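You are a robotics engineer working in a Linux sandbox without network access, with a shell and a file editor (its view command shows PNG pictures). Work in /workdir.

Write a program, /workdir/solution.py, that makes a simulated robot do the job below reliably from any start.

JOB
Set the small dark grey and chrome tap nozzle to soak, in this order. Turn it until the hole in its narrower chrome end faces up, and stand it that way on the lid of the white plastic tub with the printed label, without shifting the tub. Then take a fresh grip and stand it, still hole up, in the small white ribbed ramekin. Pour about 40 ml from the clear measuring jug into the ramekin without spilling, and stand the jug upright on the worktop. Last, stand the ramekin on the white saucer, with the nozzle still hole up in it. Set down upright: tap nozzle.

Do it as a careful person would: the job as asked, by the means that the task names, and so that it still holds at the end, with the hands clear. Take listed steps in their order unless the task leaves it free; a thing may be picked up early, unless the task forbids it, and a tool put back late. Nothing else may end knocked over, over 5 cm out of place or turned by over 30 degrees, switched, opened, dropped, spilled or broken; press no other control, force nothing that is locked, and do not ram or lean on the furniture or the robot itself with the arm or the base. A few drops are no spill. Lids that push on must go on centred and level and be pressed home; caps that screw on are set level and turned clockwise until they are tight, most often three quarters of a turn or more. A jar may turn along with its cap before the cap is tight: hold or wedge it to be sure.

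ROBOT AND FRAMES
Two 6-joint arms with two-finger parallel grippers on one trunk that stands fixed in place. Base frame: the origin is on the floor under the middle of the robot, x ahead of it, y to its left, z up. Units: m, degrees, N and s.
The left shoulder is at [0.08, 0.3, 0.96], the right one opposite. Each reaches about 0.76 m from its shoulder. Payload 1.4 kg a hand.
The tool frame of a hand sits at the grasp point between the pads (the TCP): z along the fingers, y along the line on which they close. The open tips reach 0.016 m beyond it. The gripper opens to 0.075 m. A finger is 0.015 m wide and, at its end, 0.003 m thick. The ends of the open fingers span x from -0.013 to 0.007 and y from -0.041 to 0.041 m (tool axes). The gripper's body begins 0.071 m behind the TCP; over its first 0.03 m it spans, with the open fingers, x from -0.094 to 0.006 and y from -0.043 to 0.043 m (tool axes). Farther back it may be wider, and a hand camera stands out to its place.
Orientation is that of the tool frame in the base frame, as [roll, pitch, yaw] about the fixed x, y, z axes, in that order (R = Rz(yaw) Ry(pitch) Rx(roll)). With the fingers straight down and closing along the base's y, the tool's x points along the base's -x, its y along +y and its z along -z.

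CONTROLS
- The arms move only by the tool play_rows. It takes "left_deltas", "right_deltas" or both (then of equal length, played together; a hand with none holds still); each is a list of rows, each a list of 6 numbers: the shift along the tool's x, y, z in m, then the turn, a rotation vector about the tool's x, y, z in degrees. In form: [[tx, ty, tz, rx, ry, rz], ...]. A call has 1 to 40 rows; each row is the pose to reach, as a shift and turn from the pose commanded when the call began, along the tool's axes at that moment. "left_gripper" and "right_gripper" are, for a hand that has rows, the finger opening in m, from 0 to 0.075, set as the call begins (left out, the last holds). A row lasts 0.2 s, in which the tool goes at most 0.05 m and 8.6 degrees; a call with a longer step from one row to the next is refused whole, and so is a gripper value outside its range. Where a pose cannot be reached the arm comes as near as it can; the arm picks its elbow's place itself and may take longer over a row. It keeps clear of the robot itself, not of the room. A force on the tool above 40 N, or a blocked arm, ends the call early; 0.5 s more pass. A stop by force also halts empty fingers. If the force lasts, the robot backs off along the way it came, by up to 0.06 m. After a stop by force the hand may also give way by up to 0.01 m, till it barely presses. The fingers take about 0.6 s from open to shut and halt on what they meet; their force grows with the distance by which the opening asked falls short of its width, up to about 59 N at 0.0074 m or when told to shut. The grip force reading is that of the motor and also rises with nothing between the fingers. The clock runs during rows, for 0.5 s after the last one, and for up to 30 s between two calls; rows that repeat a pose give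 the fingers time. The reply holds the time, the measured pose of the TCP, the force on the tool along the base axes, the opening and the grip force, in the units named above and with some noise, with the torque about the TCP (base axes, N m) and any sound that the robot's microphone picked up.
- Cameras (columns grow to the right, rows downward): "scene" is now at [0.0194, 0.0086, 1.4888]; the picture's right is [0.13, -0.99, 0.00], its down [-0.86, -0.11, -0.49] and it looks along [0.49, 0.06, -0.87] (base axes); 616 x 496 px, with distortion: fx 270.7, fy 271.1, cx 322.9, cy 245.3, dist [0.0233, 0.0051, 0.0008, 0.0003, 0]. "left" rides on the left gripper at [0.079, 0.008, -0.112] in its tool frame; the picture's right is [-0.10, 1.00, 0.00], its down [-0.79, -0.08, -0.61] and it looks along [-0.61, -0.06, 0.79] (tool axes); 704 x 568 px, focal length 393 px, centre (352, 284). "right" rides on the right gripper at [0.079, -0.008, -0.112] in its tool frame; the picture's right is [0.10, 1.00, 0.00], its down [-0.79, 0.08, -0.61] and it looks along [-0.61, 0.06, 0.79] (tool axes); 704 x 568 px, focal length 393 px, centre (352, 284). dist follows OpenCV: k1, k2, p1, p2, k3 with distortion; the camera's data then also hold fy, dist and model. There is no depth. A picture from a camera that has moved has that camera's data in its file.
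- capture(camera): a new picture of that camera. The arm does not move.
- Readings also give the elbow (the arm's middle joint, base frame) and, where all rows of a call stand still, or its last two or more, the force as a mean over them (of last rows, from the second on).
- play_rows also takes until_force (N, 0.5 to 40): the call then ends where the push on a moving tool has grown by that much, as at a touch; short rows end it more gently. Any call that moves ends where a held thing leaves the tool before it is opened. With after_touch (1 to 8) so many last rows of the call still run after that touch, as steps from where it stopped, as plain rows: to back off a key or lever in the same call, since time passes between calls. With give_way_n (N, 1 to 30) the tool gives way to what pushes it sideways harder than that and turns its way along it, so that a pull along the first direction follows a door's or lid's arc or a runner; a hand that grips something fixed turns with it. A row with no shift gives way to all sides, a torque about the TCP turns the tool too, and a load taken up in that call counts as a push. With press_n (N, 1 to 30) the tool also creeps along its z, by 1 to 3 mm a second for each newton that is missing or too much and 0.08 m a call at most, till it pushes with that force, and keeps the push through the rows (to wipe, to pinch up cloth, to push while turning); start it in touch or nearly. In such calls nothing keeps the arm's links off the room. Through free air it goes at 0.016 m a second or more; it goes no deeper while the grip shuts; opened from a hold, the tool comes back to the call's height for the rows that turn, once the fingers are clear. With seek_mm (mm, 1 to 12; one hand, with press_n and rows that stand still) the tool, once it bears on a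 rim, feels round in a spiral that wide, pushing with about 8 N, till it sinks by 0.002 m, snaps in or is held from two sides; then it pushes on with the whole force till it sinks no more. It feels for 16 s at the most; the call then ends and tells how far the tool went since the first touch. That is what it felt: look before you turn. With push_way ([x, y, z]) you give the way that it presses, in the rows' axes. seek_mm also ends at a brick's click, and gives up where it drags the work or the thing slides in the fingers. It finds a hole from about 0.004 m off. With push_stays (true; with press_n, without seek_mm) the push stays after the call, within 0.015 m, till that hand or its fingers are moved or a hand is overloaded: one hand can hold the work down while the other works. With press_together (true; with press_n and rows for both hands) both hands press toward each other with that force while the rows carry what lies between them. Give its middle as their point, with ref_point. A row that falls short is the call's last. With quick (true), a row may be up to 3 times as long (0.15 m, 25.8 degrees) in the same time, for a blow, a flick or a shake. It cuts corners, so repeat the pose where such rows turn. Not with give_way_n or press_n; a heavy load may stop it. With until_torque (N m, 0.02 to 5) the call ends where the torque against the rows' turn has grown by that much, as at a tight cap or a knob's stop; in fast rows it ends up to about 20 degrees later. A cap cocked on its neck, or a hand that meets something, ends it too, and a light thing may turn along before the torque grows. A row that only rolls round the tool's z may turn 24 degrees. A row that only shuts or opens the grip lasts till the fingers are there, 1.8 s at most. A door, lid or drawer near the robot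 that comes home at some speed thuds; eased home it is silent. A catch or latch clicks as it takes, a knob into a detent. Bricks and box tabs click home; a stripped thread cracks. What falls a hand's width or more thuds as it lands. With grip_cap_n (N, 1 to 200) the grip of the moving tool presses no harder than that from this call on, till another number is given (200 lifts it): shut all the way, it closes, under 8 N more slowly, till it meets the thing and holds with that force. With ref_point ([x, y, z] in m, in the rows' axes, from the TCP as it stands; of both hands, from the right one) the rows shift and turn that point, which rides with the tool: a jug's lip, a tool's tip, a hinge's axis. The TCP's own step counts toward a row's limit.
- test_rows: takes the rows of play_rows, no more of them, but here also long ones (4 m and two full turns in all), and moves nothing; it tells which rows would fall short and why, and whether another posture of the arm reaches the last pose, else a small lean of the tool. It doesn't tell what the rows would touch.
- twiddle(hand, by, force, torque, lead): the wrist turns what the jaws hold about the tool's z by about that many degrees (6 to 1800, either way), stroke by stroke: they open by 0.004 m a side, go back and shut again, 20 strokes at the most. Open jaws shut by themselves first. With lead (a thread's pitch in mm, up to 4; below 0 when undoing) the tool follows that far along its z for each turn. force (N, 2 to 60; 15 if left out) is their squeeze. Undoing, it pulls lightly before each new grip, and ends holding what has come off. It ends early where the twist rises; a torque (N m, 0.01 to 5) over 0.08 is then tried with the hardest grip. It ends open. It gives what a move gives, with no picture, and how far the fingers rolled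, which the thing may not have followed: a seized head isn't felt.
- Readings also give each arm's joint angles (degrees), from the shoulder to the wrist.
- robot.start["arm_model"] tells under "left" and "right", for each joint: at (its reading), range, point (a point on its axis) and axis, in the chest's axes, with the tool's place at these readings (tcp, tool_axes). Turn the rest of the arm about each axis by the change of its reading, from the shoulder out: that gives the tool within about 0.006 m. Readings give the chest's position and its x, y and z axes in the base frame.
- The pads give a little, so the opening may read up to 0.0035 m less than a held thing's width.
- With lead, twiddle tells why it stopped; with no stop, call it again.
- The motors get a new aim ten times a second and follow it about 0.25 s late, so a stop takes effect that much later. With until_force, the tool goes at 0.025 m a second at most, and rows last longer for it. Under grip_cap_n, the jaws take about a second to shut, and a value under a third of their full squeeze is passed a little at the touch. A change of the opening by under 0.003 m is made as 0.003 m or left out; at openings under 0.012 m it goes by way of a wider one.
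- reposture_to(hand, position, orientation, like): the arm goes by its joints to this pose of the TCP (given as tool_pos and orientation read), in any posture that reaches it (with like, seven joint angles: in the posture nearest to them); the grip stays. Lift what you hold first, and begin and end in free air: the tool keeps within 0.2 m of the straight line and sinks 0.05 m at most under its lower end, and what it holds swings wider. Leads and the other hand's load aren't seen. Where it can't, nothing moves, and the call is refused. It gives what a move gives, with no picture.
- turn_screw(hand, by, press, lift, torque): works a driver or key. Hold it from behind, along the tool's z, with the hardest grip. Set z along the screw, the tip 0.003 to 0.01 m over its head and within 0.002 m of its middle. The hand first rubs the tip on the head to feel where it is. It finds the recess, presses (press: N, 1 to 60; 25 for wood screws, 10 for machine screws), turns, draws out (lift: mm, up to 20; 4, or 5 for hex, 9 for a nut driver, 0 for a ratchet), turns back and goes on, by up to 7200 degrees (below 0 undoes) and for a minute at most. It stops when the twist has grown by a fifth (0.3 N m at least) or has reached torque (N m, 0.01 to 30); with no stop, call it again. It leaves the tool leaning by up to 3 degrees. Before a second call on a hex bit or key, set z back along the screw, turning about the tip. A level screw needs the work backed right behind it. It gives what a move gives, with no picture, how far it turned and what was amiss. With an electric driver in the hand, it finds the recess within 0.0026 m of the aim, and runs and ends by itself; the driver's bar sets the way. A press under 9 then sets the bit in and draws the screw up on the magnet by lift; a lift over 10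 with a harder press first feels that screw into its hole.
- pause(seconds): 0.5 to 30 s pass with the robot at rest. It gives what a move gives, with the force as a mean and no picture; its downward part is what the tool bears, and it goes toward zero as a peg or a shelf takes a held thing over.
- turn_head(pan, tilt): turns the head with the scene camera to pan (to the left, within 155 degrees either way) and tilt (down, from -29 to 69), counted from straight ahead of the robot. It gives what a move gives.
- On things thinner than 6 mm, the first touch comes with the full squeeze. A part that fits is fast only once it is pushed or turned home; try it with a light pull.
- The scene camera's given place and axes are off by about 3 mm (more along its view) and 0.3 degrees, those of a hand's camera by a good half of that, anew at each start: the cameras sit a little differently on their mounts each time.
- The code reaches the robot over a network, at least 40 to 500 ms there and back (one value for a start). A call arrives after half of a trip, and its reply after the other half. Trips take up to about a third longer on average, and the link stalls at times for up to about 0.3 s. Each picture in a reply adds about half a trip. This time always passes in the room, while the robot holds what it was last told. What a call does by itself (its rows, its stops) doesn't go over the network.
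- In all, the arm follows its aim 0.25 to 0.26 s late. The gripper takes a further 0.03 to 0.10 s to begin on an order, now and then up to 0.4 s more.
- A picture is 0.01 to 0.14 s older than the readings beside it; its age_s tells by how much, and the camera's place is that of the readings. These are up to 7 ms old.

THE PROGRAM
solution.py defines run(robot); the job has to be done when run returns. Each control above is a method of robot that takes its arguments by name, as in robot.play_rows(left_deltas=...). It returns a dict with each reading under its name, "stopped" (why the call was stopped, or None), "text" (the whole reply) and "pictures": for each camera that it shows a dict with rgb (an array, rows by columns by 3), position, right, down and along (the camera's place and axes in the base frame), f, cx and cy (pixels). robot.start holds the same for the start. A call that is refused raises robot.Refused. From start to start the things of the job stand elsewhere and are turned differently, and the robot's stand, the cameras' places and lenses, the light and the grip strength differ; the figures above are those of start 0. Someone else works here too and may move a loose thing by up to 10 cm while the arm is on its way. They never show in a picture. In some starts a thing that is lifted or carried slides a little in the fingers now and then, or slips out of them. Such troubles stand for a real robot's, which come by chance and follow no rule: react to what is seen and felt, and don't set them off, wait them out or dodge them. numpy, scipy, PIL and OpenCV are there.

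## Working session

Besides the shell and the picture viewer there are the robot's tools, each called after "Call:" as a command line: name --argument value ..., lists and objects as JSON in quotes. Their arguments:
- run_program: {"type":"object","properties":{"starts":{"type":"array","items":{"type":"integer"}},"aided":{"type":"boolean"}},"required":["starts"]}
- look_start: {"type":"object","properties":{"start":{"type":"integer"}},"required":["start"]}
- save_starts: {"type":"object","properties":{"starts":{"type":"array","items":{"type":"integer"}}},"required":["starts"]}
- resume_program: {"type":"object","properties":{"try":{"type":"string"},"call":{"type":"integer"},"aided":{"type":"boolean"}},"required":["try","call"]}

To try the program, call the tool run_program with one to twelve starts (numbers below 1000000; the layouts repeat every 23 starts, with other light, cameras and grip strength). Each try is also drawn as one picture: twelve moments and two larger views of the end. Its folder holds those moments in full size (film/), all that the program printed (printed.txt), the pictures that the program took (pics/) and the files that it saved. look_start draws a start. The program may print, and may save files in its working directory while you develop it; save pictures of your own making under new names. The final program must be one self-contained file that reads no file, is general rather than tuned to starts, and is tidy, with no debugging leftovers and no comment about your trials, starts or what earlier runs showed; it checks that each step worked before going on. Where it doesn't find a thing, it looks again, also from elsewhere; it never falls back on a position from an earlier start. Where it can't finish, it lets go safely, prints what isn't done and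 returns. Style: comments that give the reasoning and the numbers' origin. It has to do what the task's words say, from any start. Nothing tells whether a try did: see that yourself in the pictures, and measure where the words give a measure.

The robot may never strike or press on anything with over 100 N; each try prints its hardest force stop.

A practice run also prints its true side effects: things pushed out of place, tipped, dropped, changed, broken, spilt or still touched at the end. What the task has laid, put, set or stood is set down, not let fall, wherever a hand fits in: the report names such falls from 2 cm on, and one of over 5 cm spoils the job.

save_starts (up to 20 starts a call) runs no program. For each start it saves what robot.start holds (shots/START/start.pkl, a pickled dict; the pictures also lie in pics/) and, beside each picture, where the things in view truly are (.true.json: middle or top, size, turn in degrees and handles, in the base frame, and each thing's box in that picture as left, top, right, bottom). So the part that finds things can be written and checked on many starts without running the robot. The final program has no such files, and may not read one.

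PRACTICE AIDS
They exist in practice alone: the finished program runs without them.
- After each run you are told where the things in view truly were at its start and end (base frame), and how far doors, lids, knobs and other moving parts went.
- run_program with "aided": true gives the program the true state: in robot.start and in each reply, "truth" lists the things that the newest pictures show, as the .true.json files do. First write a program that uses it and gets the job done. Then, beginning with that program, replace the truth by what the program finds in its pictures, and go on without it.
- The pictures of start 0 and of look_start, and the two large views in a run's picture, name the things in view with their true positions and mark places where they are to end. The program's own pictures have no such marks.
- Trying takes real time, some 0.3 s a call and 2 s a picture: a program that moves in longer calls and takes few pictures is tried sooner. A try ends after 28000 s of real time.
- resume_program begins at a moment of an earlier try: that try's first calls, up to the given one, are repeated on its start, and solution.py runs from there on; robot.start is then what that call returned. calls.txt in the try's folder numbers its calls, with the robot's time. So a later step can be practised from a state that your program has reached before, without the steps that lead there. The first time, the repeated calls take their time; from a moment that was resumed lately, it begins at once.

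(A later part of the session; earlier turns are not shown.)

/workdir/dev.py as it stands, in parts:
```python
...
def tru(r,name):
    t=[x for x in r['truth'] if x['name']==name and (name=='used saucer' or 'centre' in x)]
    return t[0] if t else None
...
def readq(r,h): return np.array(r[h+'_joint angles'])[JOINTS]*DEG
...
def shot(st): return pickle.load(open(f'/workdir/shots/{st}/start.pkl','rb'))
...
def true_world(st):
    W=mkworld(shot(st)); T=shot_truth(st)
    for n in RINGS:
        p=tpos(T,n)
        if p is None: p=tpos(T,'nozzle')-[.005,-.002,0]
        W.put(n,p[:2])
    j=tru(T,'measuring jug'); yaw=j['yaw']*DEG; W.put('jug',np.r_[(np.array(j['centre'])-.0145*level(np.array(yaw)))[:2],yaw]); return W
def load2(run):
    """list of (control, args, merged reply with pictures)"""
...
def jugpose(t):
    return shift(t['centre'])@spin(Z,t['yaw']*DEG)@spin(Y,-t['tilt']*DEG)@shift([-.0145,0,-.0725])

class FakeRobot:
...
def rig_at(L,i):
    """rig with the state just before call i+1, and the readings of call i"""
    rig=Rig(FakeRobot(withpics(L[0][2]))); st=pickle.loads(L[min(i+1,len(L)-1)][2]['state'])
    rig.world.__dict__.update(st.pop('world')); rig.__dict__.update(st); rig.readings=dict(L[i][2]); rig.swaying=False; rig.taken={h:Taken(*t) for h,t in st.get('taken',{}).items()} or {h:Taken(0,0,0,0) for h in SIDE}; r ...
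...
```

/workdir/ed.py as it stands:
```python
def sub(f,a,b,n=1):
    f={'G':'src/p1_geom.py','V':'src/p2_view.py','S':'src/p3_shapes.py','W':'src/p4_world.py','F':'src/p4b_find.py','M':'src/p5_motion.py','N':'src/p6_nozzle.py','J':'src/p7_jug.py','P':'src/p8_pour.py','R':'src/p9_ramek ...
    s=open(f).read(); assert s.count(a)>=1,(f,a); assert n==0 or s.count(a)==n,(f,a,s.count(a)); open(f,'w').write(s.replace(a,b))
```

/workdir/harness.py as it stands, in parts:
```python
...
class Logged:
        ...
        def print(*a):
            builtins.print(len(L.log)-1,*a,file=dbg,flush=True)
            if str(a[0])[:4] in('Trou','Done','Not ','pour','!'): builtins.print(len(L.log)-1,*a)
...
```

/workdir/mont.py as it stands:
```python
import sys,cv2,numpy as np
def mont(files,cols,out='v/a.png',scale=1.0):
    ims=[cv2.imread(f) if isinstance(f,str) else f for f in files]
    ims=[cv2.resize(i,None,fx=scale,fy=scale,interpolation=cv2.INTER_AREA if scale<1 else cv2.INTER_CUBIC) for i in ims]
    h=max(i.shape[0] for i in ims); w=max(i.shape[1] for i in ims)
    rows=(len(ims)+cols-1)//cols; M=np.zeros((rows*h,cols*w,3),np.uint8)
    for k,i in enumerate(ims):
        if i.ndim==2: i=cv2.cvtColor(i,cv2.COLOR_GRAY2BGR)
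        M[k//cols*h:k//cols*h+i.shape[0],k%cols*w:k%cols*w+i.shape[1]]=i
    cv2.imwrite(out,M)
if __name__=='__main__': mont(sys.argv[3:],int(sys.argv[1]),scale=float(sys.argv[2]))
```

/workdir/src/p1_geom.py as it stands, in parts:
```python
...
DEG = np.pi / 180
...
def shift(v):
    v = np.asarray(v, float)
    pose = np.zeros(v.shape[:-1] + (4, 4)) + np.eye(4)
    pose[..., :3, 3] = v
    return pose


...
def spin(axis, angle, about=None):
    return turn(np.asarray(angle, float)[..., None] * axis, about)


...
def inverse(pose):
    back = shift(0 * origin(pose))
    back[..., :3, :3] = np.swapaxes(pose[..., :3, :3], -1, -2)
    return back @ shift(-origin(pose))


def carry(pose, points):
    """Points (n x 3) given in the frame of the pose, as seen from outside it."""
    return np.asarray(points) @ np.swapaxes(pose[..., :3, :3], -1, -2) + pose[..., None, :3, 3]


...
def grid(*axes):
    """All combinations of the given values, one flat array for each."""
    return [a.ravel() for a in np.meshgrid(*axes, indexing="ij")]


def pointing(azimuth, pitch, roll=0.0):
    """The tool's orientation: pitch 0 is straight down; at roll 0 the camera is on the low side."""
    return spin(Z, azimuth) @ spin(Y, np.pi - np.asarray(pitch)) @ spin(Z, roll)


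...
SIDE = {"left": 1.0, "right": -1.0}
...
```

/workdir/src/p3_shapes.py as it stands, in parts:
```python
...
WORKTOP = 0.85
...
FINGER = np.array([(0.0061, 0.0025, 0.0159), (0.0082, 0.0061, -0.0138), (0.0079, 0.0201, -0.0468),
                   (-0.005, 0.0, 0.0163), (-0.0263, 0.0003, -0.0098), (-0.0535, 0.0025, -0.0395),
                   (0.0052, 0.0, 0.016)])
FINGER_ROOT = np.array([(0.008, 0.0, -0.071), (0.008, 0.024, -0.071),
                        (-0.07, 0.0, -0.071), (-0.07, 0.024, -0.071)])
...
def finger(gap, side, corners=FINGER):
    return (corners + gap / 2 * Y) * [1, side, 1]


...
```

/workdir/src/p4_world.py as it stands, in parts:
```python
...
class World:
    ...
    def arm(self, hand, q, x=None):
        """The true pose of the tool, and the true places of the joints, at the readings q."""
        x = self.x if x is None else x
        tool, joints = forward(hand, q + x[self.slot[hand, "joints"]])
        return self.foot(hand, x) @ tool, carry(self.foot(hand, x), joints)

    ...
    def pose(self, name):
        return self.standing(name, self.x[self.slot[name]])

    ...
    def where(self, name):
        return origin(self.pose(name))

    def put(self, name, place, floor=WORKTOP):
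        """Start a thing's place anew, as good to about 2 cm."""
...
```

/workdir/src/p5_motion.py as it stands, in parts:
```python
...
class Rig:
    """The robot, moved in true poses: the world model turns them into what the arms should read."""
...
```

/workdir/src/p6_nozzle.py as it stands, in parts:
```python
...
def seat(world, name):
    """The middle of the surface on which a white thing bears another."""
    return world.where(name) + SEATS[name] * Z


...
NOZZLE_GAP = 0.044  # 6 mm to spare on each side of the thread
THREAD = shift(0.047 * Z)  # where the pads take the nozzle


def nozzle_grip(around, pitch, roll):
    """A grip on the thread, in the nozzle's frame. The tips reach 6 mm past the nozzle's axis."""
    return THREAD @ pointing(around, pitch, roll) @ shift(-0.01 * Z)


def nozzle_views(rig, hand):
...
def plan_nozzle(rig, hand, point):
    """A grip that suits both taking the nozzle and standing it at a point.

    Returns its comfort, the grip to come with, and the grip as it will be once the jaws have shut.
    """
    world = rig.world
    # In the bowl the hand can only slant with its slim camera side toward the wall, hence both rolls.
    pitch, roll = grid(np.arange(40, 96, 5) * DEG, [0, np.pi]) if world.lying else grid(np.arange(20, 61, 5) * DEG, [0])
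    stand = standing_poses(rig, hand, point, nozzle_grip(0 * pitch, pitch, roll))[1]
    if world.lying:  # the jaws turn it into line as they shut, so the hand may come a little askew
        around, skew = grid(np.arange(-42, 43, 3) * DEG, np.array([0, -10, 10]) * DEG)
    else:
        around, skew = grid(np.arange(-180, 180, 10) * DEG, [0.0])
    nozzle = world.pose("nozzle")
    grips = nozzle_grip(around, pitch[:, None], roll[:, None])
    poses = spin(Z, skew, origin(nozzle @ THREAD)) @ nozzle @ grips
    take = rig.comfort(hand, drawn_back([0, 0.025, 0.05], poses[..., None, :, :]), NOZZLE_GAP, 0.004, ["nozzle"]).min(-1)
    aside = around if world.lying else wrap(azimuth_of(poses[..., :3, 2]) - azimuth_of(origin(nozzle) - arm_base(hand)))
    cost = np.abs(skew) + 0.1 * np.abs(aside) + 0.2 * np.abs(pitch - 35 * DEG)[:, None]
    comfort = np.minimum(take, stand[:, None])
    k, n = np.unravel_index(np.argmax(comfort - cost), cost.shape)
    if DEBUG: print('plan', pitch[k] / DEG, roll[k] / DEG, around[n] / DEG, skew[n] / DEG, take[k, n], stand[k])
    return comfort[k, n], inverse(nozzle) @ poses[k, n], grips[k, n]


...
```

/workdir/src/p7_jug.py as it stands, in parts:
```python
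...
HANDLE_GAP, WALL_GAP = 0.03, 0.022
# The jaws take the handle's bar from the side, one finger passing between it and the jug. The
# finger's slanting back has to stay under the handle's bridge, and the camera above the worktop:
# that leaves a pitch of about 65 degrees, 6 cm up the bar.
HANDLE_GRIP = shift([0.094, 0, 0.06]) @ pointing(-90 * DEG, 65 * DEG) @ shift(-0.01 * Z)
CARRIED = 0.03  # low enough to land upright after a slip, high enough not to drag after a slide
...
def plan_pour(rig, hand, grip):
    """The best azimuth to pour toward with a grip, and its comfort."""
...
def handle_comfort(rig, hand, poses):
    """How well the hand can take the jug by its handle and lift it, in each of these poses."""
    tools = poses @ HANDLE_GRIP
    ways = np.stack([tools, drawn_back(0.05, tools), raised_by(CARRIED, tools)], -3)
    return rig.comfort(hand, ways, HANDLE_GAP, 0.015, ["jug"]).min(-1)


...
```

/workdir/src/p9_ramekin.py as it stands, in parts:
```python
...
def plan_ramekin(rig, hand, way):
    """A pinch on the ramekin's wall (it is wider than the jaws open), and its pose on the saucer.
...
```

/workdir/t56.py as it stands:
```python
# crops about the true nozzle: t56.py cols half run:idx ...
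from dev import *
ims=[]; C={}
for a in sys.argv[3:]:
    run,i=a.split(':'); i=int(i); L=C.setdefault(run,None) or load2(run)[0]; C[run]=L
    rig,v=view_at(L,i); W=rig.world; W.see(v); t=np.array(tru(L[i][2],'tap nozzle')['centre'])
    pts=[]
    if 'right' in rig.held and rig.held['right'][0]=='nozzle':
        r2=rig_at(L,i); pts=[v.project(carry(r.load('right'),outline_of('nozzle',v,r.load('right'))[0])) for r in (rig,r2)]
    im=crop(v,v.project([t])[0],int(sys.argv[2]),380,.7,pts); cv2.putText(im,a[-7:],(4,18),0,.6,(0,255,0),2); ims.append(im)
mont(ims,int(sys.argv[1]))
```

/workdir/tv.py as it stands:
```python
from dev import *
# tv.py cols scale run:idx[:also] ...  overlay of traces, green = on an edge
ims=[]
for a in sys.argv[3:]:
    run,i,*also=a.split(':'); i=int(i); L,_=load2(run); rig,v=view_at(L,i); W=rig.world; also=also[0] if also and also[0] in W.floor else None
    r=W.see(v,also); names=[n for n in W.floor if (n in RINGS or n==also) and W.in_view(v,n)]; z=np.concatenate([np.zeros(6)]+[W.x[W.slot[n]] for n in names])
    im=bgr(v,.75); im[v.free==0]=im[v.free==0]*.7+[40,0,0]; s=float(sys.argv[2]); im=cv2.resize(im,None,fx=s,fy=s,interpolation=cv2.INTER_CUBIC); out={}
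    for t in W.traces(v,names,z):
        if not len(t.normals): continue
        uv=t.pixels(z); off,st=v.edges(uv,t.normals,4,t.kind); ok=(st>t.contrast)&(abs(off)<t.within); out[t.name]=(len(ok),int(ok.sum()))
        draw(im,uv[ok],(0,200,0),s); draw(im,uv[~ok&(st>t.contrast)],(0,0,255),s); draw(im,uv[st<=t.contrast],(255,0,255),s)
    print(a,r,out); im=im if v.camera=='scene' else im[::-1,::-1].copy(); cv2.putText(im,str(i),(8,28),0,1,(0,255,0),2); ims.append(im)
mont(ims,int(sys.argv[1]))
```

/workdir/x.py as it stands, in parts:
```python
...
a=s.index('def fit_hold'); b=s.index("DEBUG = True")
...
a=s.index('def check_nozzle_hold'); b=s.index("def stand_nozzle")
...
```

```bash
cd /workdir; cat > t76.py <<'E'
# where the handle's bar lies in the tool frame at take and at the end of the pour
from dev import *
for d in sorted(sum([glob.glob('runs/'+a+'*') for a in sys.argv[1:]],[])):
    L,_=load2(d[5:]); P=[]
    for i,(n,kw,r) in enumerate(L[:-1]):
        s=L[i+1][2].get('state')
        if not s or n!='play_rows': continue
        st=pickle.loads(s); t=tru(r,'measuring jug')
        if st['held'].get('left',[0])[0]=='jug' and r['left_finger_gap']>.006 and t and t['tilt']<6:
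            W=World.__new__(World); W.__dict__.update(st['world']); T=W.arm('left',readq(r,'left'))[0]
            P.append((carry(inverse(T)@jugpose(t),[[.094,0,.06]])[0]*1e3,r['left_finger_gap']*1e3))
    if P: print(d[-3:],*[f"{p.round().astype(int)} {g:.1f}" for p,g in (P[0],P[1],P[2],P[-1])])
E
python t76.py 019 023 025; python tv.py 2 1 025_start120:138 025_start120:144 025_start120:151 025_start120:207
```

```text
100 [-4  4 13] 9.5 [-3  4 12] 9.5 [-3  6 12] 9.5 [-4  3 15] 9.5
101 [-1  1  4] 9.6 [-1  1  4] 9.3 [1 2 5] 9.3 [0 1 5] 9.3
102 [ 0 -1 12] 9.5 [-1 -1 11] 9.5 [ 0 -1 11] 9.4 [-1  0 12] 9.4
103 [ 0  1 13] 9.5 [ 0  1 13] 9.5 [ 2  1 13] 9.5 [ 1  1 12] 9.5
104 [ 0 -1  8] 9.6 [-1 -1  8] 9.6 [1 0 8] 9.6 [ 0 -2 10] 9.6
105 [-1  5 10] 9.4 [-1  5  9] 9.4 [ 0  6 11] 9.4 [-2  6 12] 9.7
106 [ 3 -1 10] 9.6 [ 3 -1 11] 9.6 [ 6 -1 10] 9.6 [ 5  0 10] 9.4
107 [ 1  1 10] 9.5 [ 2  1 10] 9.5 [ 2  2 11] 9.5 [ 2  1 11] 9.5
109 [-1  0 10] 9.5 [-1  0  9] 9.2 [ 0  1 11] 9.5 [ 3  1 23] 7.8
110 [ 0 -2  9] 9.5 [-1 -3  9] 9.5 [ 0 -2  9] 9.5 [ 0 -1  9] 9.5
111 [-1  1 14] 9.5 [-1  1 14] 9.5 [ 0  1 15] 9.5 [ 9  1 20] 9.5
112 [-2  2 13] 9.6 [-1  2 13] 9.6 [-1  3 13] 9.6 [-2  1 13] 9.5
113 [ 1 -1 11] 9.7 [ 1 -1 11] 9.7 [ 2 -1 11] 9.5 [ 1  2 11] 9.5
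114 [2 4 9] 9.5 [2 4 9] 9.5 [ 3  3 10] 9.5 [2 5 9] 9.5
115 [1 3 8] 9.5 [3 4 8] 9.5 [4 3 8] 9.5 [13  6 14] 9.5
116 [-1 -5 13] 9.4 [-1 -6 13] 9.4 [ 1 -5 14] 9.4 [ 0 -5 13] 9.4
118 [-2 -2 17] 9.6 [-2 -2 16] 9.6 [ 3 -2 18] 9.6 [ 2 -2 17] 9.6
119 [ 0  3 11] 9.6 [ 0  3 11] 9.6 [ 1  3 12] 9.6 [ 0  2 12] 9.6
120 [ 1 -6 13] 9.6 [ 0 -6 14] 9.6 [ 2 -5 13] 9.3 [ 1 -4 18] 9.3
121 [-1 -6 12] 9.5 [-1 -6 13] 9.5 [-1 -5 13] 9.5 [ 6 -3 14] 9.5
122 [ 0 -1 12] 9.6 [ 1 -1 12] 9.6 [ 2  0 13] 9.4 [ 1 -1 12] 9.4
123 [-4  0 15] 9.7 [-4  1 15] 9.7 [-3  2 15] 9.7 [-3  0 18] 9.7
124 [1 4 8] 9.4 [1 3 8] 9.4 [3 4 8] 9.4 [1 5 8] 9.4
125 [ 0 -1  9] 9.4 [-1 -1 11] 9.7 [ 1  0 11] 9.7 [-1  1 10] 9.4
025_start120:138 {'bowl': True, 'saucer': True, 'tub': True, 'ramekin': True} {'bowl': (44, 39), 'saucer': (32, 32), 'tub': (28, 28), 'ramekin': (26, 26)}
025_start120:144 {'saucer': True, 'tub': True, 'ramekin': True} {'saucer': (35, 35), 'tub': (59, 53), 'ramekin': (87, 83)}
025_start120:151 {'saucer': True, 'tub': True, 'ramekin': True} {'saucer': (34, 34), 'tub': (59, 55), 'ramekin': (88, 83)}
025_start120:207 {'saucer': True, 'tub': True, 'ramekin': True} {'saucer': (32, 32), 'tub': (58, 55), 'ramekin': (88, 86)}
```

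View /workdir/v/a.png

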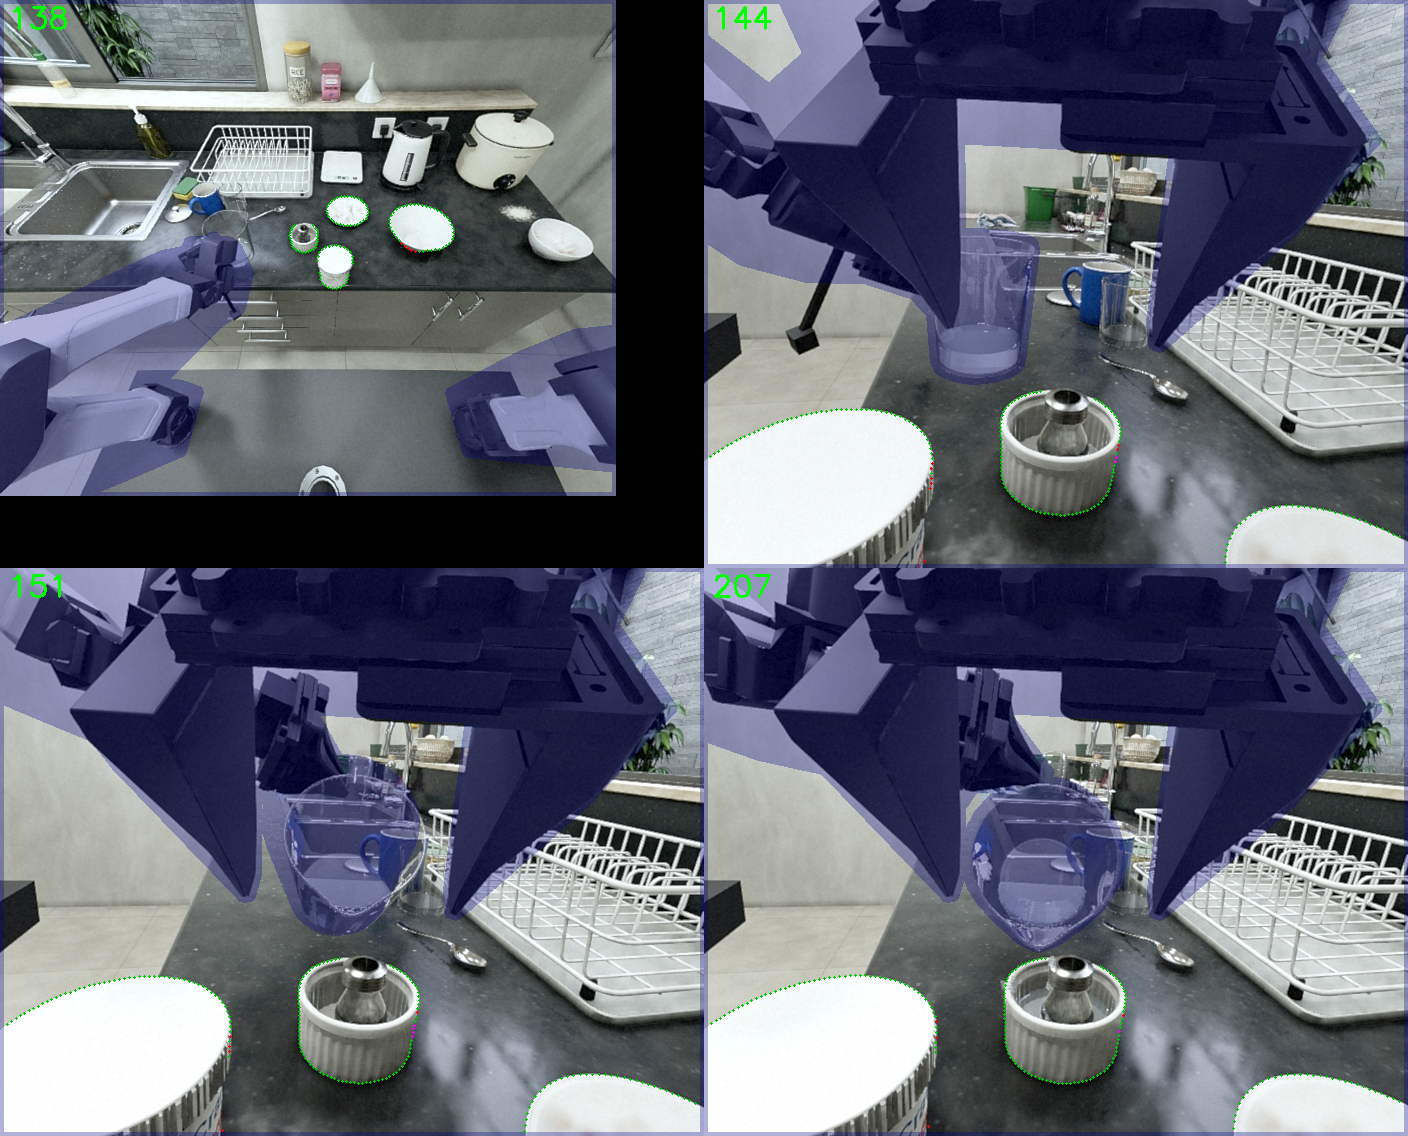

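```bash
cd /workdir; cat > t77.py <<'E'
# handle grip options: clearances to the jug itself and comfort over layouts
from dev import *
import dev
G=globals()
def skin(gap):
    P=[]
    for s in(-1,1):
        c=finger(gap,s,np.vstack([FINGER,FINGER_ROOT])); w=np.random.default_rng(0).dirichlet(np.ones(len(c))*.15,20000); P.append(w@c)
    box=np.stack(grid(np.linspace(-.094,.006,51),[-.043,.043],[-.071,-.101]),-1); return np.vstack(P),box
def clear(g,gap):
    f,b=skin(gap); out=[]
    for P in(f,b):
        p=carry(g,P); r=np.hypot(p[:,0],p[:,1]); wall=np.interp(p[:,2],[0,.144],[.05,.06]); out.append(np.hypot(r-wall,np.maximum(p[:,2]-.145,0)).min())
    p=carry(g,f); m=(np.abs(p[:,1])<.009)&(p[:,0]<.089); out.append(.127-p[m,2].max())
    cam=carry(g,[[.086,0,-.118]])[0,2]-.018
    return (np.array(out+[cam])*1e3).round()
rigs=[]
for st in range(23):
    rig=Rig(FakeRobot(shot(st))); rig.world=true_world(st); W=rig.world; W.host='ramekin'; W.lying=False; W.put('nozzle',W.where('ramekin')[:2],WORKTOP+.008); rig.parked=lambda h:True; rigs.append(rig)
for h,p,zb in((.06,65,.01),(.06,65,.002),(.066,67,.001),(.07,68,0),(.075,70,0)):
    HANDLE_GRIP=g=shift([0.094,0,h])@pointing(-90*DEG,p*DEG)@shift(-zb*Z); a=[];b=[];n=[]
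    for rig in rigs:
        c=handle_comfort(rig,'left',rig.world.pose('jug')@spin(Z,np.arange(-180,180,5)*DEG)); a.append(c.max()); n.append((c>.6).sum()*5); b.append(plan_pour(rig,'left',g)[1])
    print(h,p,zb,'finger,palm,bridge,camera',clear(g,.03),'take',np.sort(a)[:4].round(2),np.sort(n)[:4],'pour',np.sort(b)[:6].round(2))
E
python t77.py; grep -h " plan " runs/025*/dbg.txt | awk '{printf "%.0f/%.0f/%.0f/%.0f:%.2f,%.2f  ", $3,$4,$5,$6,$7,$8}'; echo; grep -h "ramekin [lr]" runs/025_start12[124]/dbg.txt
```

```text
0.06 65 0.01 finger,palm,bridge,camera [ 9. 11. 30. 18.] take [1. 1. 1. 1.] [130 130 130 130] pour [0.69 0.69 0.69 0.69 0.69 0.69]
0.06 65 0.002 finger,palm,bridge,camera [ 6.  5. 17. 15.] take [1. 1. 1. 1.] [130 130 130 130] pour [0.69 0.69 0.69 0.69 0.69 0.69]
0.066 67 0.001 finger,palm,bridge,camera [ 6.  8. 12. 15.] take [1. 1. 1. 1.] [130 130 130 130] pour [0.69 0.69 0.69 0.69 0.69 0.69]
0.07 68 0 finger,palm,bridge,camera [ 6.  9.  9. 16.] take [1. 1. 1. 1.] [130 130 130 130] pour [0.69 0.69 0.69 0.69 0.69 0.69]
0.075 70 0 finger,palm,bridge,camera [ 7. 11.  7. 17.] take [1. 1. 1. 1.] [130 130 130 130] pour [0.69 0.69 0.69 0.69 0.69 0.69]
70/180/12/0:0.71,1.00  40/0/30/0:1.00,1.00  40/0/30/0:1.00,1.00  70/180/9/0:0.71,1.00  50/0/30/0:1.00,1.00  70/180/9/0:0.71,1.00  65/180/6/0:0.56,1.00  50/0/30/0:1.00,1.00  70/180/9/0:0.71,1.00  35/0/20/0:1.00,1.00  70/180/12/0:0.65,1.00  35/0/10/0:1.00,1.00  70/180/9/0:0.71,1.00  35/0/30/0:1.00,1.00  70/180/9/0:0.71,1.00  35/0/30/0:1.00,1.00  70/180/9/0:0.71,1.00  35/0/30/0:1.00,1.00  
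185 ramekin right -1 p53 turn -12 take 1.00 put 1.00 short 0.0 cost 13 top 0.034 room 0.021 ease 20.8
185 ramekin right 1 p53 turn 0 take 1.00 put 1.00 short 0.0 cost 14 top 0.034 room 0.021 ease 23.4
208 ramekin right -1 p57 turn 0 take 1.00 put 1.00 short 0.0 cost 19 top 0.034 room 0.027 ease 16.5
208 ramekin right 1 p57 turn 0 take 1.00 put 1.00 short 0.0 cost 25 top 0.034 room 0.028 ease 15.3
211 ramekin left -1 p53 turn 0 take 1.00 put 1.00 short 0.0 cost 24 top 0.034 room 0.018 ease 19.0
211 ramekin left 1 p60 turn 27 take 0.46 put 0.77 short 0.0 cost 69 top 0.034 room 0.009 ease 14.0
211 ramekin right -1 p57 turn 0 take 1.00 put 0.69 short 0.0 cost 11 top 0.034 room 0.016 ease 10.4
211 ramekin right 1 p57 turn 0 take 1.00 put 0.64 short 0.0 cost 12 top 0.044 room 0.017 ease 9.6
```

```bash
cd /workdir; cat > t78.py <<'E'
from dev import *
for run in ('025_start118','025_start122','025_start123','025_start124'):
    L,_=load2(run); I=[int(l.split()[0]) for l in open(f'runs/{run}/dbg.txt') if ' plan ' in l]
    for i,target in ((I[0],'tub'),(I[-1],'ramekin')):
        rig=rig_at(L,i); print(run,target)
        for x,depth in ((0,.006),(.003,.006),(0,.009),(.003,.009),(-.003,.009),(0,.012),(.003,.012)):
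            nozzle_grip=lambda around,pitch,roll: THREAD@pointing(around,pitch,roll)@shift([x,0,depth-.016])
            print('   ',x,depth,end=' '); plan_nozzle(rig,'right',seat(rig.world,target))
E
python t78.py | awk '/plan/{printf "%s %s  %.0f/%.0f/%.0f/%.0f take %.2f stand %.2f\n",$1,$2,$4,$5,$6,$7,$8,$9; next}{print}'
```

```text
025_start118 tub
0 0.006  70/180/12/0 take 0.71 stand 1.00
0.003 0.006  70/180/12/0 take 0.71 stand 1.00
0 0.009  70/180/12/0 take 0.71 stand 1.00
0.003 0.009  70/180/12/0 take 0.71 stand 1.00
-0.003 0.009  70/180/12/0 take 0.71 stand 1.00
0 0.012  70/180/12/0 take 0.71 stand 1.00
0.003 0.012  70/180/12/0 take 0.71 stand 1.00
025_start118 ramekin
0 0.006  40/0/30/0 take 1.00 stand 1.00
0.003 0.006  40/0/30/0 take 1.00 stand 1.00
0 0.009  40/0/30/0 take 1.00 stand 1.00
0.003 0.009  40/0/30/0 take 1.00 stand 1.00
-0.003 0.009  40/0/30/0 take 1.00 stand 1.00
0 0.012  40/0/30/0 take 1.00 stand 1.00
0.003 0.012  40/0/30/0 take 1.00 stand 1.00
025_start122 tub
0 0.006  70/180/12/0 take 0.65 stand 1.00
0.003 0.006  70/180/12/0 take 0.65 stand 1.00
0 0.009  70/180/12/0 take 0.65 stand 1.00
0.003 0.009  70/180/12/0 take 0.65 stand 1.00
-0.003 0.009  70/180/12/0 take 0.65 stand 1.00
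0 0.012  70/180/12/0 take 0.65 stand 1.00
0.003 0.012  70/180/12/0 take 0.65 stand 1.00
025_start122 ramekin
0 0.006  35/0/10/0 take 1.00 stand 1.00
0.003 0.006  35/0/10/0 take 1.00 stand 1.00
0 0.009  35/0/10/0 take 1.00 stand 1.00
0.003 0.009  35/0/10/0 take 1.00 stand 1.00
-0.003 0.009  35/0/10/0 take 1.00 stand 1.00
0 0.012  35/0/10/0 take 1.00 stand 1.00
0.003 0.012  35/0/10/0 take 1.00 stand 1.00
025_start123 tub
0 0.006  70/180/9/0 take 0.71 stand 1.00
0.003 0.006  70/180/9/0 take 0.71 stand 1.00
0 0.009  70/180/9/0 take 0.71 stand 1.00
0.003 0.009  70/180/9/0 take 0.71 stand 1.00
-0.003 0.009  70/180/9/0 take 0.71 stand 1.00
0 0.012  70/180/9/0 take 0.71 stand 1.00
0.003 0.012  70/180/9/0 take 0.71 stand 1.00
025_start123 ramekin
0 0.006  35/0/30/0 take 1.00 stand 1.00
0.003 0.006  35/0/30/0 take 1.00 stand 1.00
0 0.009  35/0/30/0 take 1.00 stand 1.00
0.003 0.009  35/0/30/0 take 1.00 stand 1.00
-0.003 0.009  35/0/30/0 take 1.00 stand 1.00
0 0.012  35/0/30/0 take 1.00 stand 1.00
0.003 0.012  35/0/30/0 take 1.00 stand 1.00
025_start124 tub
0 0.006  70/180/9/0 take 0.71 stand 1.00
0.003 0.006  70/180/9/0 take 0.71 stand 1.00
0 0.009  70/180/9/0 take 0.71 stand 1.00
0.003 0.009  70/180/9/0 take 0.71 stand 1.00
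-0.003 0.009  70/180/9/0 take 0.71 stand 1.00
0 0.012  70/180/9/0 take 0.71 stand 1.00
0.003 0.012  70/180/9/0 take 0.71 stand 1.00
025_start124 ramekin
0 0.006  35/0/30/0 take 1.00 stand 1.00
0.003 0.006  35/0/30/0 take 1.00 stand 1.00
0 0.009  35/0/30/0 take 1.00 stand 1.00
0.003 0.009  35/0/30/0 take 1.00 stand 1.00
-0.003 0.009  35/0/30/0 take 1.00 stand 1.00
0 0.012  35/0/30/0 take 1.00 stand 1.00
0.003 0.012  35/0/30/0 take 1.00 stand 1.00
```

```bash
cd /workdir; sed -i 's/^            nozzle_grip=lambda/            dev.nozzle_grip=lambda/; s/^from dev import \*/from dev import *\nimport dev/' t78.py; sed -i "s/('025_start118','025_start122','025_start123','025_start124')/('025_start118','025_start122','025_start124')/" t78.py; python t78.py | awk '/plan/{printf "%s %s  %.0f/%.0f/%.0f/%.0f take %.2f stand %.2f\n",$1,$2,$4,$5,$6,$7,$8,$9; next}{print}'; sed -i 's/HANDLE_GRIP=g=/dev.HANDLE_GRIP=g=/; s/(.06,65,.002),(.066,67,.001),(.07,68,0),(.075,70,0)/(.068,67,.001)/' t77.py; python t77.py
```

```text
025_start118 tub
0 0.006  70/180/12/0 take 0.71 stand 1.00
0.003 0.006  80/180/9/0 take 0.25 stand 0.89
0 0.009  65/180/9/0 take 0.25 stand 1.00
0.003 0.009  70/180/12/0 take -0.35 stand 1.00
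-0.003 0.009  60/180/6/0 take 0.71 stand 1.00
0 0.012  55/180/3/0 take -0.35 stand 1.00
0.003 0.012  45/180/18/10 take -0.53 stand 0.88
025_start118 ramekin
0 0.006  40/0/30/0 take 1.00 stand 1.00
0.003 0.006  35/0/30/0 take 1.00 stand 1.00
0 0.009  40/0/30/0 take 1.00 stand 1.00
0.003 0.009  35/0/30/0 take 1.00 stand 1.00
-0.003 0.009  40/0/30/0 take 1.00 stand 1.00
0 0.012  40/0/30/0 take 1.00 stand 1.00
0.003 0.012  35/0/30/0 take 1.00 stand 1.00
025_start122 tub
0 0.006  70/180/12/0 take 0.65 stand 1.00
0.003 0.006  75/180/9/0 take 0.25 stand 0.89
0 0.009  65/180/12/0 take 0.25 stand 1.00
0.003 0.009  70/180/12/0 take -0.35 stand 1.00
-0.003 0.009  80/180/9/0 take 0.56 stand 0.75
0 0.012  50/180/15/0 take -0.43 stand 1.00
0.003 0.012  50/180/15/0 take -0.45 stand 1.00
025_start122 ramekin
0 0.006  35/0/10/0 take 1.00 stand 1.00
0.003 0.006  35/0/10/0 take 1.00 stand 1.00
0 0.009  35/0/10/0 take 1.00 stand 1.00
0.003 0.009  35/0/10/0 take 1.00 stand 1.00
-0.003 0.009  35/0/10/0 take 1.00 stand 1.00
0 0.012  35/0/10/0 take 1.00 stand 1.00
0.003 0.012  35/0/10/0 take 1.00 stand 1.00
025_start124 tub
0 0.006  70/180/9/0 take 0.71 stand 1.00
0.003 0.006  65/180/9/0 take 0.25 stand 0.91
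0 0.009  65/180/9/0 take 0.35 stand 1.00
0.003 0.009  70/180/9/0 take -0.35 stand 1.00
-0.003 0.009  65/180/9/0 take 0.71 stand 1.00
0 0.012  60/180/6/0 take -0.35 stand 0.89
0.003 0.012  65/180/9/0 take -0.75 stand 1.00
025_start124 ramekin
0 0.006  35/0/30/0 take 1.00 stand 1.00
0.003 0.006  35/0/30/0 take 1.00 stand 1.00
0 0.009  35/0/30/0 take 1.00 stand 1.00
0.003 0.009  35/0/30/0 take 1.00 stand 1.00
-0.003 0.009  35/0/30/0 take 1.00 stand 1.00
0 0.012  35/0/30/0 take 1.00 stand 1.00
0.003 0.012  35/0/30/0 take 1.00 stand 1.00
0.06 65 0.01 finger,palm,bridge,camera [ 9. 11. 30. 18.] take [1. 1. 1. 1.] [130 130 130 130] pour [0.69 0.69 0.69 0.69 0.69 0.69]
0.068 67 0.001 finger,palm,bridge,camera [ 6.  8. 10. 17.] take [1. 1. 1. 1.] [130 130 130 135] pour [0.69 0.69 0.69 0.69 0.69 0.69]
```

```bash
cd /workdir; python - <<'E'
from ed import *
sub('J','''# The jaws take the handle's bar from the side, one finger passing between it and the jug. The
# finger's slanting back has to stay under the handle's bridge, and the camera above the worktop:
# that leaves a pitch of about 65 degrees, 6 cm up the bar.
HANDLE_GRIP = shift([0.094, 0, 0.06]) @ pointing(-90 * DEG, 65 * DEG) @ shift(-0.01 * Z)''','''# The jaws take the handle's bar from the side, one finger passing between it and the jug. This is the
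# deepest grip that leaves about a centimetre between that finger's slanting back and the handle's
# bridge, between the palm and the rim, and between the camera and the worktop.
HANDLE_GRIP = shift([0.094, 0, 0.068]) @ pointing(-90 * DEG, 67 * DEG) @ shift(-0.001 * Z)''')
sub('N','''THREAD = shift(0.047 * Z)  # where the pads take the nozzle


def nozzle_grip(around, pitch, roll):
    """A grip on the thread, in the nozzle's frame. The tips reach 6 mm past the nozzle's axis."""
    return THREAD @ pointing(around, pitch, roll) @ shift(-0.01 * Z)
''','''THREAD = shift(0.047 * Z)  # where the pads take the nozzle


def nozzle_grip(around, pitch, roll, lying):
    """A grip on the thread, in the nozzle's frame."""
    # A dish lets the tips reach only 6 mm past a lying nozzle's axis. A standing one is taken twice as deep.
    return THREAD @ pointing(around, pitch, roll) @ shift([0, 0, -0.01] if lying else [0.003, 0, -0.004])
''')
sub('N','nozzle_grip(0 * pitch, pitch, roll)','nozzle_grip(0 * pitch, pitch, roll, world.lying)')
sub('N','nozzle_grip(around, pitch[:, None], roll[:, None])','nozzle_grip(around, pitch[:, None], roll[:, None], world.lying)')
E
cat > t79.py <<'E'
from dev import *
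import dev
wg=dev.wall_grip
for d in sorted(glob.glob('runs/025*')+glob.glob('runs/023_start11[0-6]')):
    I=[int(l.split()[0]) for l in open(d+'/dbg.txt') if ' ramekin right' in l or ' ramekin left' in l]
    if not I: continue
    L,_=load2(d[5:]); rig=rig_at(L,I[0]); dev.DEBUG=0; out=[]
    for depth in(.015,.02):
        dev.wall_grip=lambda r,t,a,w,p,_:wg(r,t,a,w,p,depth)
        out.append([plan_ramekin(rig,h,w)[0] for h in SIDE for w in(-1,1)])
    print(d[-3:],np.round(out[0],2),np.round(out[1],2),flush=True)
E
time python t79.py; grep -h "gap" runs/025*/dbg.txt | grep ramekin
```

```text
110 [-inf -inf  0.7  0.7] [-inf -inf 0.48 0.41]
111 [ -inf  -inf -0.36 -0.44] [ -inf  -inf -0.61 -0.74]
112 [-inf -inf 0.76 0.76] [-inf -inf 0.69 0.69]
113 [-inf -inf 0.76 0.76] [-inf -inf 0.69 0.69]
114 [-inf -inf 0.36 0.35] [-inf -inf 0.18 0.17]
115 [-inf -inf 0.43 0.43] [-inf -inf 0.14 0.13]
116 [-0.1   -inf  0.68  0.67] [-0.16  -inf  0.39  0.42]
118 [-inf -inf 0.48 0.49] [-inf -inf 0.28 0.27]
119 [-inf -inf 0.61 0.61] [-inf -inf 0.43 0.42]
121 [-inf -inf 0.67 0.69] [-inf -inf 0.48 0.52]
122 [-inf -inf 0.65 0.64] [-inf -inf 0.39 0.38]
123 [-inf -inf 0.77 0.74] [-inf -inf 0.69 0.66]
124 [ 0.66 -0.07  0.36  0.31] [ 0.46 -0.45  0.37  0.33]
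125 [-inf -inf 0.58 0.59] [-inf -inf 0.4  0.26]
228 gap 0.0079 ramekin:[0.445, 0.129, 0.873] y-58 t0
213 gap 0.0078 ramekin:[0.547, 0.12, 0.873] y85 t0
192 gap 0.0066 ramekin:[0.457, 0.06, 0.873] y49 t0
215 gap 0.0077 ramekin:[0.457, -0.043, 0.874] y-155 t1
188 gap 0.0057 ramekin:[0.434, -0.009, 0.873] y18 t0
225 gap 0.0069 ramekin:[0.481, 0.028, 0.873] y30 t0
210 gap 0.0086 ramekin:[0.427, 0.065, 0.873] y97 t0
real	5m5.339s
user	3m22.140s
sys	1m34.699s
```

```bash
cd /workdir; grep -E " t[0-9]|halt|dry|volume|slid|end jug" runs/025_start121/dbg.txt | sed 's/np.float64//g; s/0000000*[0-9]*//g' | cut -c1-140; for s in 118 119 122 123 124 125; do echo $s $(grep -E "halt|volume" runs/025_start$s/dbg.txt | awk '{printf "%s %.1f; ", $2,$3}'); done; awk '$1>=232' runs/025_start124/dbg.txt | cut -c1-200 | head -30
```

```text
17   jug [0.481  0.2801 1.8728] 0.9833333333333333 1.0 jug:[0.48, 0.291, 0.922] y107 t0
27 nozzle bowl [ 0.5481 -0.2973  0.857 ] [(0.39, array([ 0.5354, -0.3048, -0.0071])), (0.82, array([ 0.5521, -0.2992, -1.673 ]))] nozzle:[0.
34   at [-1.1122 -0.9257 -0.0366] [-0.3434 -0.2333 -0.0082] [ 0.5553 -0.2702  0.8785] nozzle:[0.555, -0.302, 0.876] y159 t95
35 gap 0.0315 nozzle:[0.555, -0.302, 0.876] y159 t95
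40   est [ 0.4499 -0.1303  1.0232] 1.4058308466971545 nozzle:[0.454, -0.135, 1.021] y-70 t1
48 stood [ 0.4505 -0.1299  0.9456] 0.19464210214065478 nozzle:[0.455, -0.135, 0.974] y-70 t0
49 left nozzle:[0.455, -0.135, 0.974] y-70 t0 lid:[0.453, -0.133, 0.936] y-89 t0
52 nozzle tub [ 0.4507 -0.1296  0.945 ] [(0.99, array([ 0.4509, -0.1323, -0.0066])), (0.52, array([ 0.4653, -0.1286, -2.6536]))] nozzle:[0.4
58 nozzle tub [ 0.4507 -0.13    0.945 ] [(0.97, array([ 0.451 , -0.1328, -0.0003])), (0.56, array([ 0.4603, -0.13  ,  0.3032]))] nozzle:[0.4
63   at [ 0.4151  0.8615 -0.0441] [-0.0645  0.0766  0.1361] [ 0.451  -0.1326  0.945 ] nozzle:[0.455, -0.135, 0.974] y-70 t0
64 gap 0.0318 nozzle:[0.455, -0.135, 0.974] y-70 t0
68   est [0.4539 0.0612 0.9422] 0.4110322947354299 nozzle:[0.46, 0.059, 0.941] y-46 t0
75 stood [0.4541 0.0667 0.8588] 0.5896459111756157 nozzle:[0.46, 0.065, 0.887] y-46 t0
76 left nozzle:[0.46, 0.065, 0.887] y-46 t0 ramekin:[0.456, 0.061, 0.873] y51 t0
79 nozzle ramekin [0.4533 0.0644 0.858 ] [(0.93, array([0.4567, 0.0683, 0.0049])), (0.63, array([0.4609, 0.0736, 0.8659]))] nozzle:[0.46, 0.
82 nozzle ramekin [0.4533 0.0644 0.858 ] [(0.96, array([0.4566, 0.0682, 0.0062])), (0.5, array([0.4603, 0.0738, 0.7613]))] nozzle:[0.46, 0.0
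86   jug [0.4807 0.28   1.8687] 0.9166666666666666 1.0 jug:[0.48, 0.291, 0.922] y107 t0
89   jug [0.4808 0.2816 1.8737] 1.0 1.0 jug:[0.48, 0.291, 0.922] y107 t0
97   at [0.7683 0.3551 0.2585] [-0.056  -0.101   0.1419] [0.4811 0.2809 0.85  ] jug:[0.48, 0.291, 0.922] y107 t0
98 gap 0.0095 jug:[0.481, 0.289, 0.923] y107 t1
111    dry ((12.), (0.006522005957473691), array([], dtype=float64)) jug true-est [ 3.  1. -3.] tilt 49 est 47.9
147    t330.7 tilt 66.0 0.0 ml flow 0.0 ((12.), (0.006679446062571514), array([], dtype=float64))
149    t334.7 tilt 66.5 4.6 ml flow 1.4 ((13.), (0.035668695571378826), array([13.]))
151    t338.0 tilt 67.0 9.4 ml flow 1.5 ((14.25), (0.04198549724871035), array([14.25]))
153    t341.2 tilt 67.5 19.0 ml flow 3.4 ((16.75), (0.04209182010468469), array([16.75]))
155    t344.0 tilt 68.0 30.5 ml flow 3.4 ((19.75), (0.07200797166909392), array([19.75]))
158    halt 34.368
160    t351.6 tilt 68.5 35.3 ml flow 0.2 ((21.), (0.0698966262811346), array([21.]))
162    t355.6 tilt 68.9 43.0 ml flow 2.1 ((23.), (0.06690972373776037), array([23.]))
165    halt 48.768
165    end jug true-est [ 3.  0. -0.] tilt 65 est 64.3
173 stood [0.4807 0.2802 0.864 ] 0.5069539138118474 jug:[0.482, 0.294, 0.922] y105 t0
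178   jug [0.4829 0.2842 1.8484] 1.0 0.9333333333333333 jug:[0.482, 0.294, 0.922] y105 t0
179 poured 48.768 jug:[0.482, 0.294, 0.922] y105 t0
185 nozzle ramekin [0.4542 0.0648 0.858 ] [(0.97, array([ 0.4577,  0.0686, -0.0118])), (0.59, array([0.4669, 0.0719, 1.313 ]))] nozzle:[0.46
185 volume 46.848 ((24.), (0.10174524824484658), array([24.]))
191   at [ 0.782  -0.0706  0.4542] [ 0.0661 -0.0609 -0.0473] [0.4542 0.0648 0.85  ] ramekin:[0.456, 0.061, 0.873] y51 t0
192 gap 0.0066 ramekin:[0.457, 0.06, 0.873] y49 t0
198    slid [-0.8567 -1.2145  4.0004]
208 stood [ 0.6602 -0.0911  0.8578] 0.43109001749207343 ramekin:[0.661, -0.096, 0.879] y48 t0
209 left ramekin:[0.661, -0.096, 0.879] y48 t0 saucer:[0.66, -0.096, 0.86] y7 t0 nozzle:[0.665, -0.091, 0.893] y-49 t0
212 nozzle ramekin [ 0.6595 -0.0926  0.864 ] [(0.9, array([ 0.6613, -0.0883,  0.0138])), (0.53, array([ 0.6423, -0.0852,  0.7197]))] nozzle:
212 volume 43.968 ((23.25), (0.10728063778135273), array([23.25])) [ 0.7208 -0.5247  6.    ]
118 halt 42.0; volume 43.0; volume 38.2;
119 halt 37.2; volume 36.3; volume 30.5;
122 halt 43.0; volume 42.0; volume 41.1;
123 halt 41.1; volume 43.0; volume 41.1;
124 halt 40.1; volume 41.1; volume 40.1;
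125 halt 38.2; volume 41.1; volume 36.3;
235    press [-0.3507  0.647   0.4434] 0.5
237 stood [0.6365 0.0001 0.8564] 0.25290528153609276 ramekin:[0.63, 0.001, 0.879] y30 t0
238 left ramekin:[0.63, 0.001, 0.879] y30 t0 saucer:[0.63, 0.0, 0.86] y-90 t0 nozzle:[0.63, 0.002, 0.893] y-61 t0
242 nozzle ramekin [0.6363 0.0005 0.864 ] [(0.65, array([0.6351, 0.0012, 0.003 ])), (0.58, array([0.6254, 0.0077, 2.8329]))] nozzle:[0.63, 0.002, 0.893] y-61 t0
245 nozzle ramekin [0.6366 0.0008 0.864 ] [(0.62, array([0.6373, 0.0017, 0.0026])), (0.61, array([ 0.6462, -0.0166,  0.8072]))] nozzle:[0.63, 0.002, 0.893] y-61 t0
248 nozzle saucer [ 0.637  -0.0003  0.856 ] [(0.56, array([ 0.6209, -0.0196, -0.0035])), (0.28, array([ 0.6758,  0.04  , -0.6678]))] nozzle:[0.63, 0.002, 0.893] y-61 t0
251 nozzle saucer [ 0.637  -0.0003  0.856 ] [(0.52, array([0.6143, 0.0068, 0.0042])), (0.17, array([ 0.6866,  0.0047, -1.5468]))] nozzle:[0.63, 0.002, 0.893] y-61 t0
254 nozzle None [0.6372 0.0006 0.85  ] [(0.49, array([ 0.6263, -0.0247,  0.0124])), (np.float32(0.27), array([0.7014, 0.0841, 1.4072]))] nozzle:[0.63, 0.002, 0.893] y-61 t0
257 nozzle tub [ 0.4749 -0.1098  0.945 ] [(0.0, None), (0.0, None)] nozzle:[0.63, 0.002, 0.893] y-61 t0
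260 nozzle tub [ 0.4749 -0.1099  0.945 ] [(0.0, None), (0.0, None)] nozzle:[0.63, 0.002, 0.893] y-61 t0
263 nozzle None [0.4972 0.0006 0.85  ] [(0.33, array([ 0.4883, -0.0373,  0.0051])), (0.25, array([ 0.5457, -0.0194,  1.9278]))] nozzle:[0.63, 0.002, 0.893] y-61 t0
266 nozzle None [ 0.6372 -0.1394  0.85  ] [(0.31, array([ 0.621 , -0.0745,  0.0018])), (np.float32(0.13), array([ 0.5936, -0.0924, -2.1935]))] nozzle:[0.63, 0.002, 0.893] y-61 t0
269 nozzle None [ 0.4972 -0.1394  0.85  ] [(0.41, array([ 0.4553, -0.1205,  0.0007])), (np.float32(0.19), array([ 0.4198, -0.1209, -1.6166]))] nozzle:[0.63, 0.002, 0.893] y-61 t0
272 nozzle None [0.4972 0.1406 0.85  ] [(0.31, array([0.5892, 0.0517, 0.0051])), (np.float32(0.27), array([0.5812, 0.19  , 1.1488]))] nozzle:[0.63, 0.002, 0.893] y-61 t0
275 nozzle bowl [ 0.5077 -0.3015  0.857 ] [(0.0, None), (0.0, None)] nozzle:[0.63, 0.002, 0.893] y-61 t0
278 nozzle bowl [ 0.5077 -0.3015  0.857 ] [(0.0, None), (0.0, None)] nozzle:[0.63, 0.002, 0.893] y-61 t0
281 nozzle None [0.3572 0.0006 0.85  ] [(0.33, array([ 0.4486, -0.0875,  0.0159])), (np.float32(0.29), array([0.3253, 0.0888, 0.0341]))] nozzle:[0.63, 0.002, 0.893] y-61 t0
284 nozzle None [ 0.6372 -0.2794  0.85  ] [(0.25, array([ 0.7223, -0.2649, -0.0004])), (0.28, array([ 0.7252, -0.3225, -1.3441]))] nozzle:[0.63, 0.002, 0.893] y-61 t0
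287 nozzle None [ 0.3572 -0.1394  0.85  ] [(0.48, array([ 0.4476, -0.0947, -0.0002])), (np.float32(0.34), array([ 0.4134, -0.1186, -1.4068]))] nozzle:[0.63, 0.002, 0.893] y-61 t0
290 nozzle None [ 0.4972 -0.2794  0.85  ] [(0.24, array([ 0.4912, -0.1901, -0.0011])), (np.float32(0.07), array([ 0.4913, -0.1853, -0.765 ]))] nozzle:[0.63, 0.002, 0.893] y-61 t0
293 nozzle None [0.3572 0.1406 0.85  ] [(0.32, array([ 0.3098,  0.1285, -0.0144])), (0.45, array([0.3002, 0.1248, 1.4479]))] nozzle:[0.63, 0.002, 0.893] y-61 t0
296 nozzle None [ 0.3572 -0.2794  0.85  ] [(0.22, array([ 0.4347, -0.3255,  0.0013])), (0.32, array([ 0.3165, -0.1931, -0.5289]))] nozzle:[0.63, 0.002, 0.893] y-61 t0
299 nozzle None [0.3572 0.2806 0.85  ] [(0.26, array([ 0.319 ,  0.2116, -0.0002])), (0.31, array([0.2933, 0.2052, 1.5671]))] nozzle:[0.63, 0.002, 0.893] y-61 t0
302 nozzle None [ 0.6372 -0.4194  0.85  ] [(0.29, array([ 0.7145, -0.3731, -0.0019])), (0.27, array([ 0.7247, -0.3853,  1.5436]))] nozzle:[0.63, 0.002, 0.893] y-61 t0
305 nozzle None [ 0.4972 -0.4194  0.85  ] [(0.12, array([ 0.4611, -0.3544,  0.0008])), (np.float32(0.11), array([ 0.4595, -0.3722, -2.8853]))] nozzle:[0.63, 0.002, 0.893] y-61 t0
308 nozzle None [ 0.3572 -0.4194  0.85  ] [(0.38, array([ 0.3049, -0.4316,  0.0126])), (np.float32(0.25), array([ 0.3077, -0.4457, -1.2141]))] nozzle:[0.63, 0.002, 0.893] y-61 t0
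308 Trouble (check the result): can't find the nozzle.
312 nozzle ramekin [0.6368 0.001  0.864 ] [(0.69, array([0.6341, 0.0034, 0.0029])), (0.56, array([ 0.6295, -0.0098,  0.8135]))] nozzle:[0.63, 0.002, 0.893] y-61 t0
312 volume 40.12800000000005 (np.float64(22.250000000000014), np.float64(0.08132730748038738), array([22.25])) [-0.0894  1.4456  6.    ]
313 Done.
```

```bash
cd /workdir; cat > t80.py <<'E'
import re,glob,sys
for d in sorted(sum([glob.glob('runs/'+a+'*') for a in sys.argv[1:]],[])):
    s=''
    for l in open(d+'/dbg.txt'):
        m=re.search(r't([\d.]+) tilt ([\d.]+) ([\d.]+) ml',l)
        if m and float(m[3])>0: s+=f' {float(m[1])%100:.0f}s/{m[2]}:{float(m[3]):.0f}'
        m=re.search(r'(halt|volume) ([\d.]+)',l)
        if m: s+=f' {m[1][0].upper()}{float(m[2]):.0f}'
    print(d[-3:],s)
E
python t80.py 023 025; python t56.py 3 70 025_start124:242 025_start124:245 025_start124:312
```

```text
106  0s/71.0:12 1s/71.4:18 3s/71.7:26 5s/71.7:32 6s/71.7:38 H41 V43 V36
107  26s/69.0:41 H51 V53 V52
108 
109  37s/72.0:10 38s/72.8:27 H38 V40
110  85s/68.0:14 87s/68.4:32 H40 V40 V37
111  41s/70.0:6 43s/71.0:12 45s/71.9:26 47s/71.9:36 H45 V46 V49
112  27s/68.0:3 30s/69.0:21 31s/69.0:28 33s/69.0:33 35s/69.0:37 H44 V42 V39
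113  78s/70.0:8 81s/71.0:39 H49 V49 V46
114  89s/69.0:13 90s/69.3:27 92s/69.3:32 94s/69.3:39 H44 V45 V50
115  55s/71.0:1 56s/72.0:12 58s/72.0:27 H38 V37 V36
116  24s/70.0:1 25s/71.0:13 27s/71.1:26 28s/71.1:32 31s/71.1:36 H45 V44 V45
117 
118  46s/66.5:5 48s/67.0:9 50s/67.5:24 53s/67.7:29 55s/67.7:36 H42 V43 V38
119  81s/70.0:1 84s/70.5:14 87s/71.0:22 89s/71.4:32 H37 V36 V31
120  35s/67.0:8 37s/67.5:8 39s/68.0:17 43s/68.5:25 46s/68.9:32 48s/68.9:36 H41
121  35s/66.5:5 38s/67.0:9 41s/67.5:19 44s/68.0:30 H34 52s/68.5:35 56s/68.9:43 H49 V47 V44
122  33s/69.0:1 35s/69.5:12 37s/70.0:28 40s/70.0:32 42s/70.0:33 43s/70.3:38 H43 V42 V41
123  89s/66.0:1 91s/66.5:12 94s/67.0:24 97s/67.3:30 99s/67.3:32 2s/67.6:35 4s/67.6:41 H41 V43 V41
124  79s/70.5:4 82s/71.0:14 84s/71.5:23 86s/71.7:36 H40 V41 V40
125  78s/66.5:1 81s/67.0:8 84s/67.5:17 86s/68.0:26 88s/68.0:37 H38 V41 V36
```

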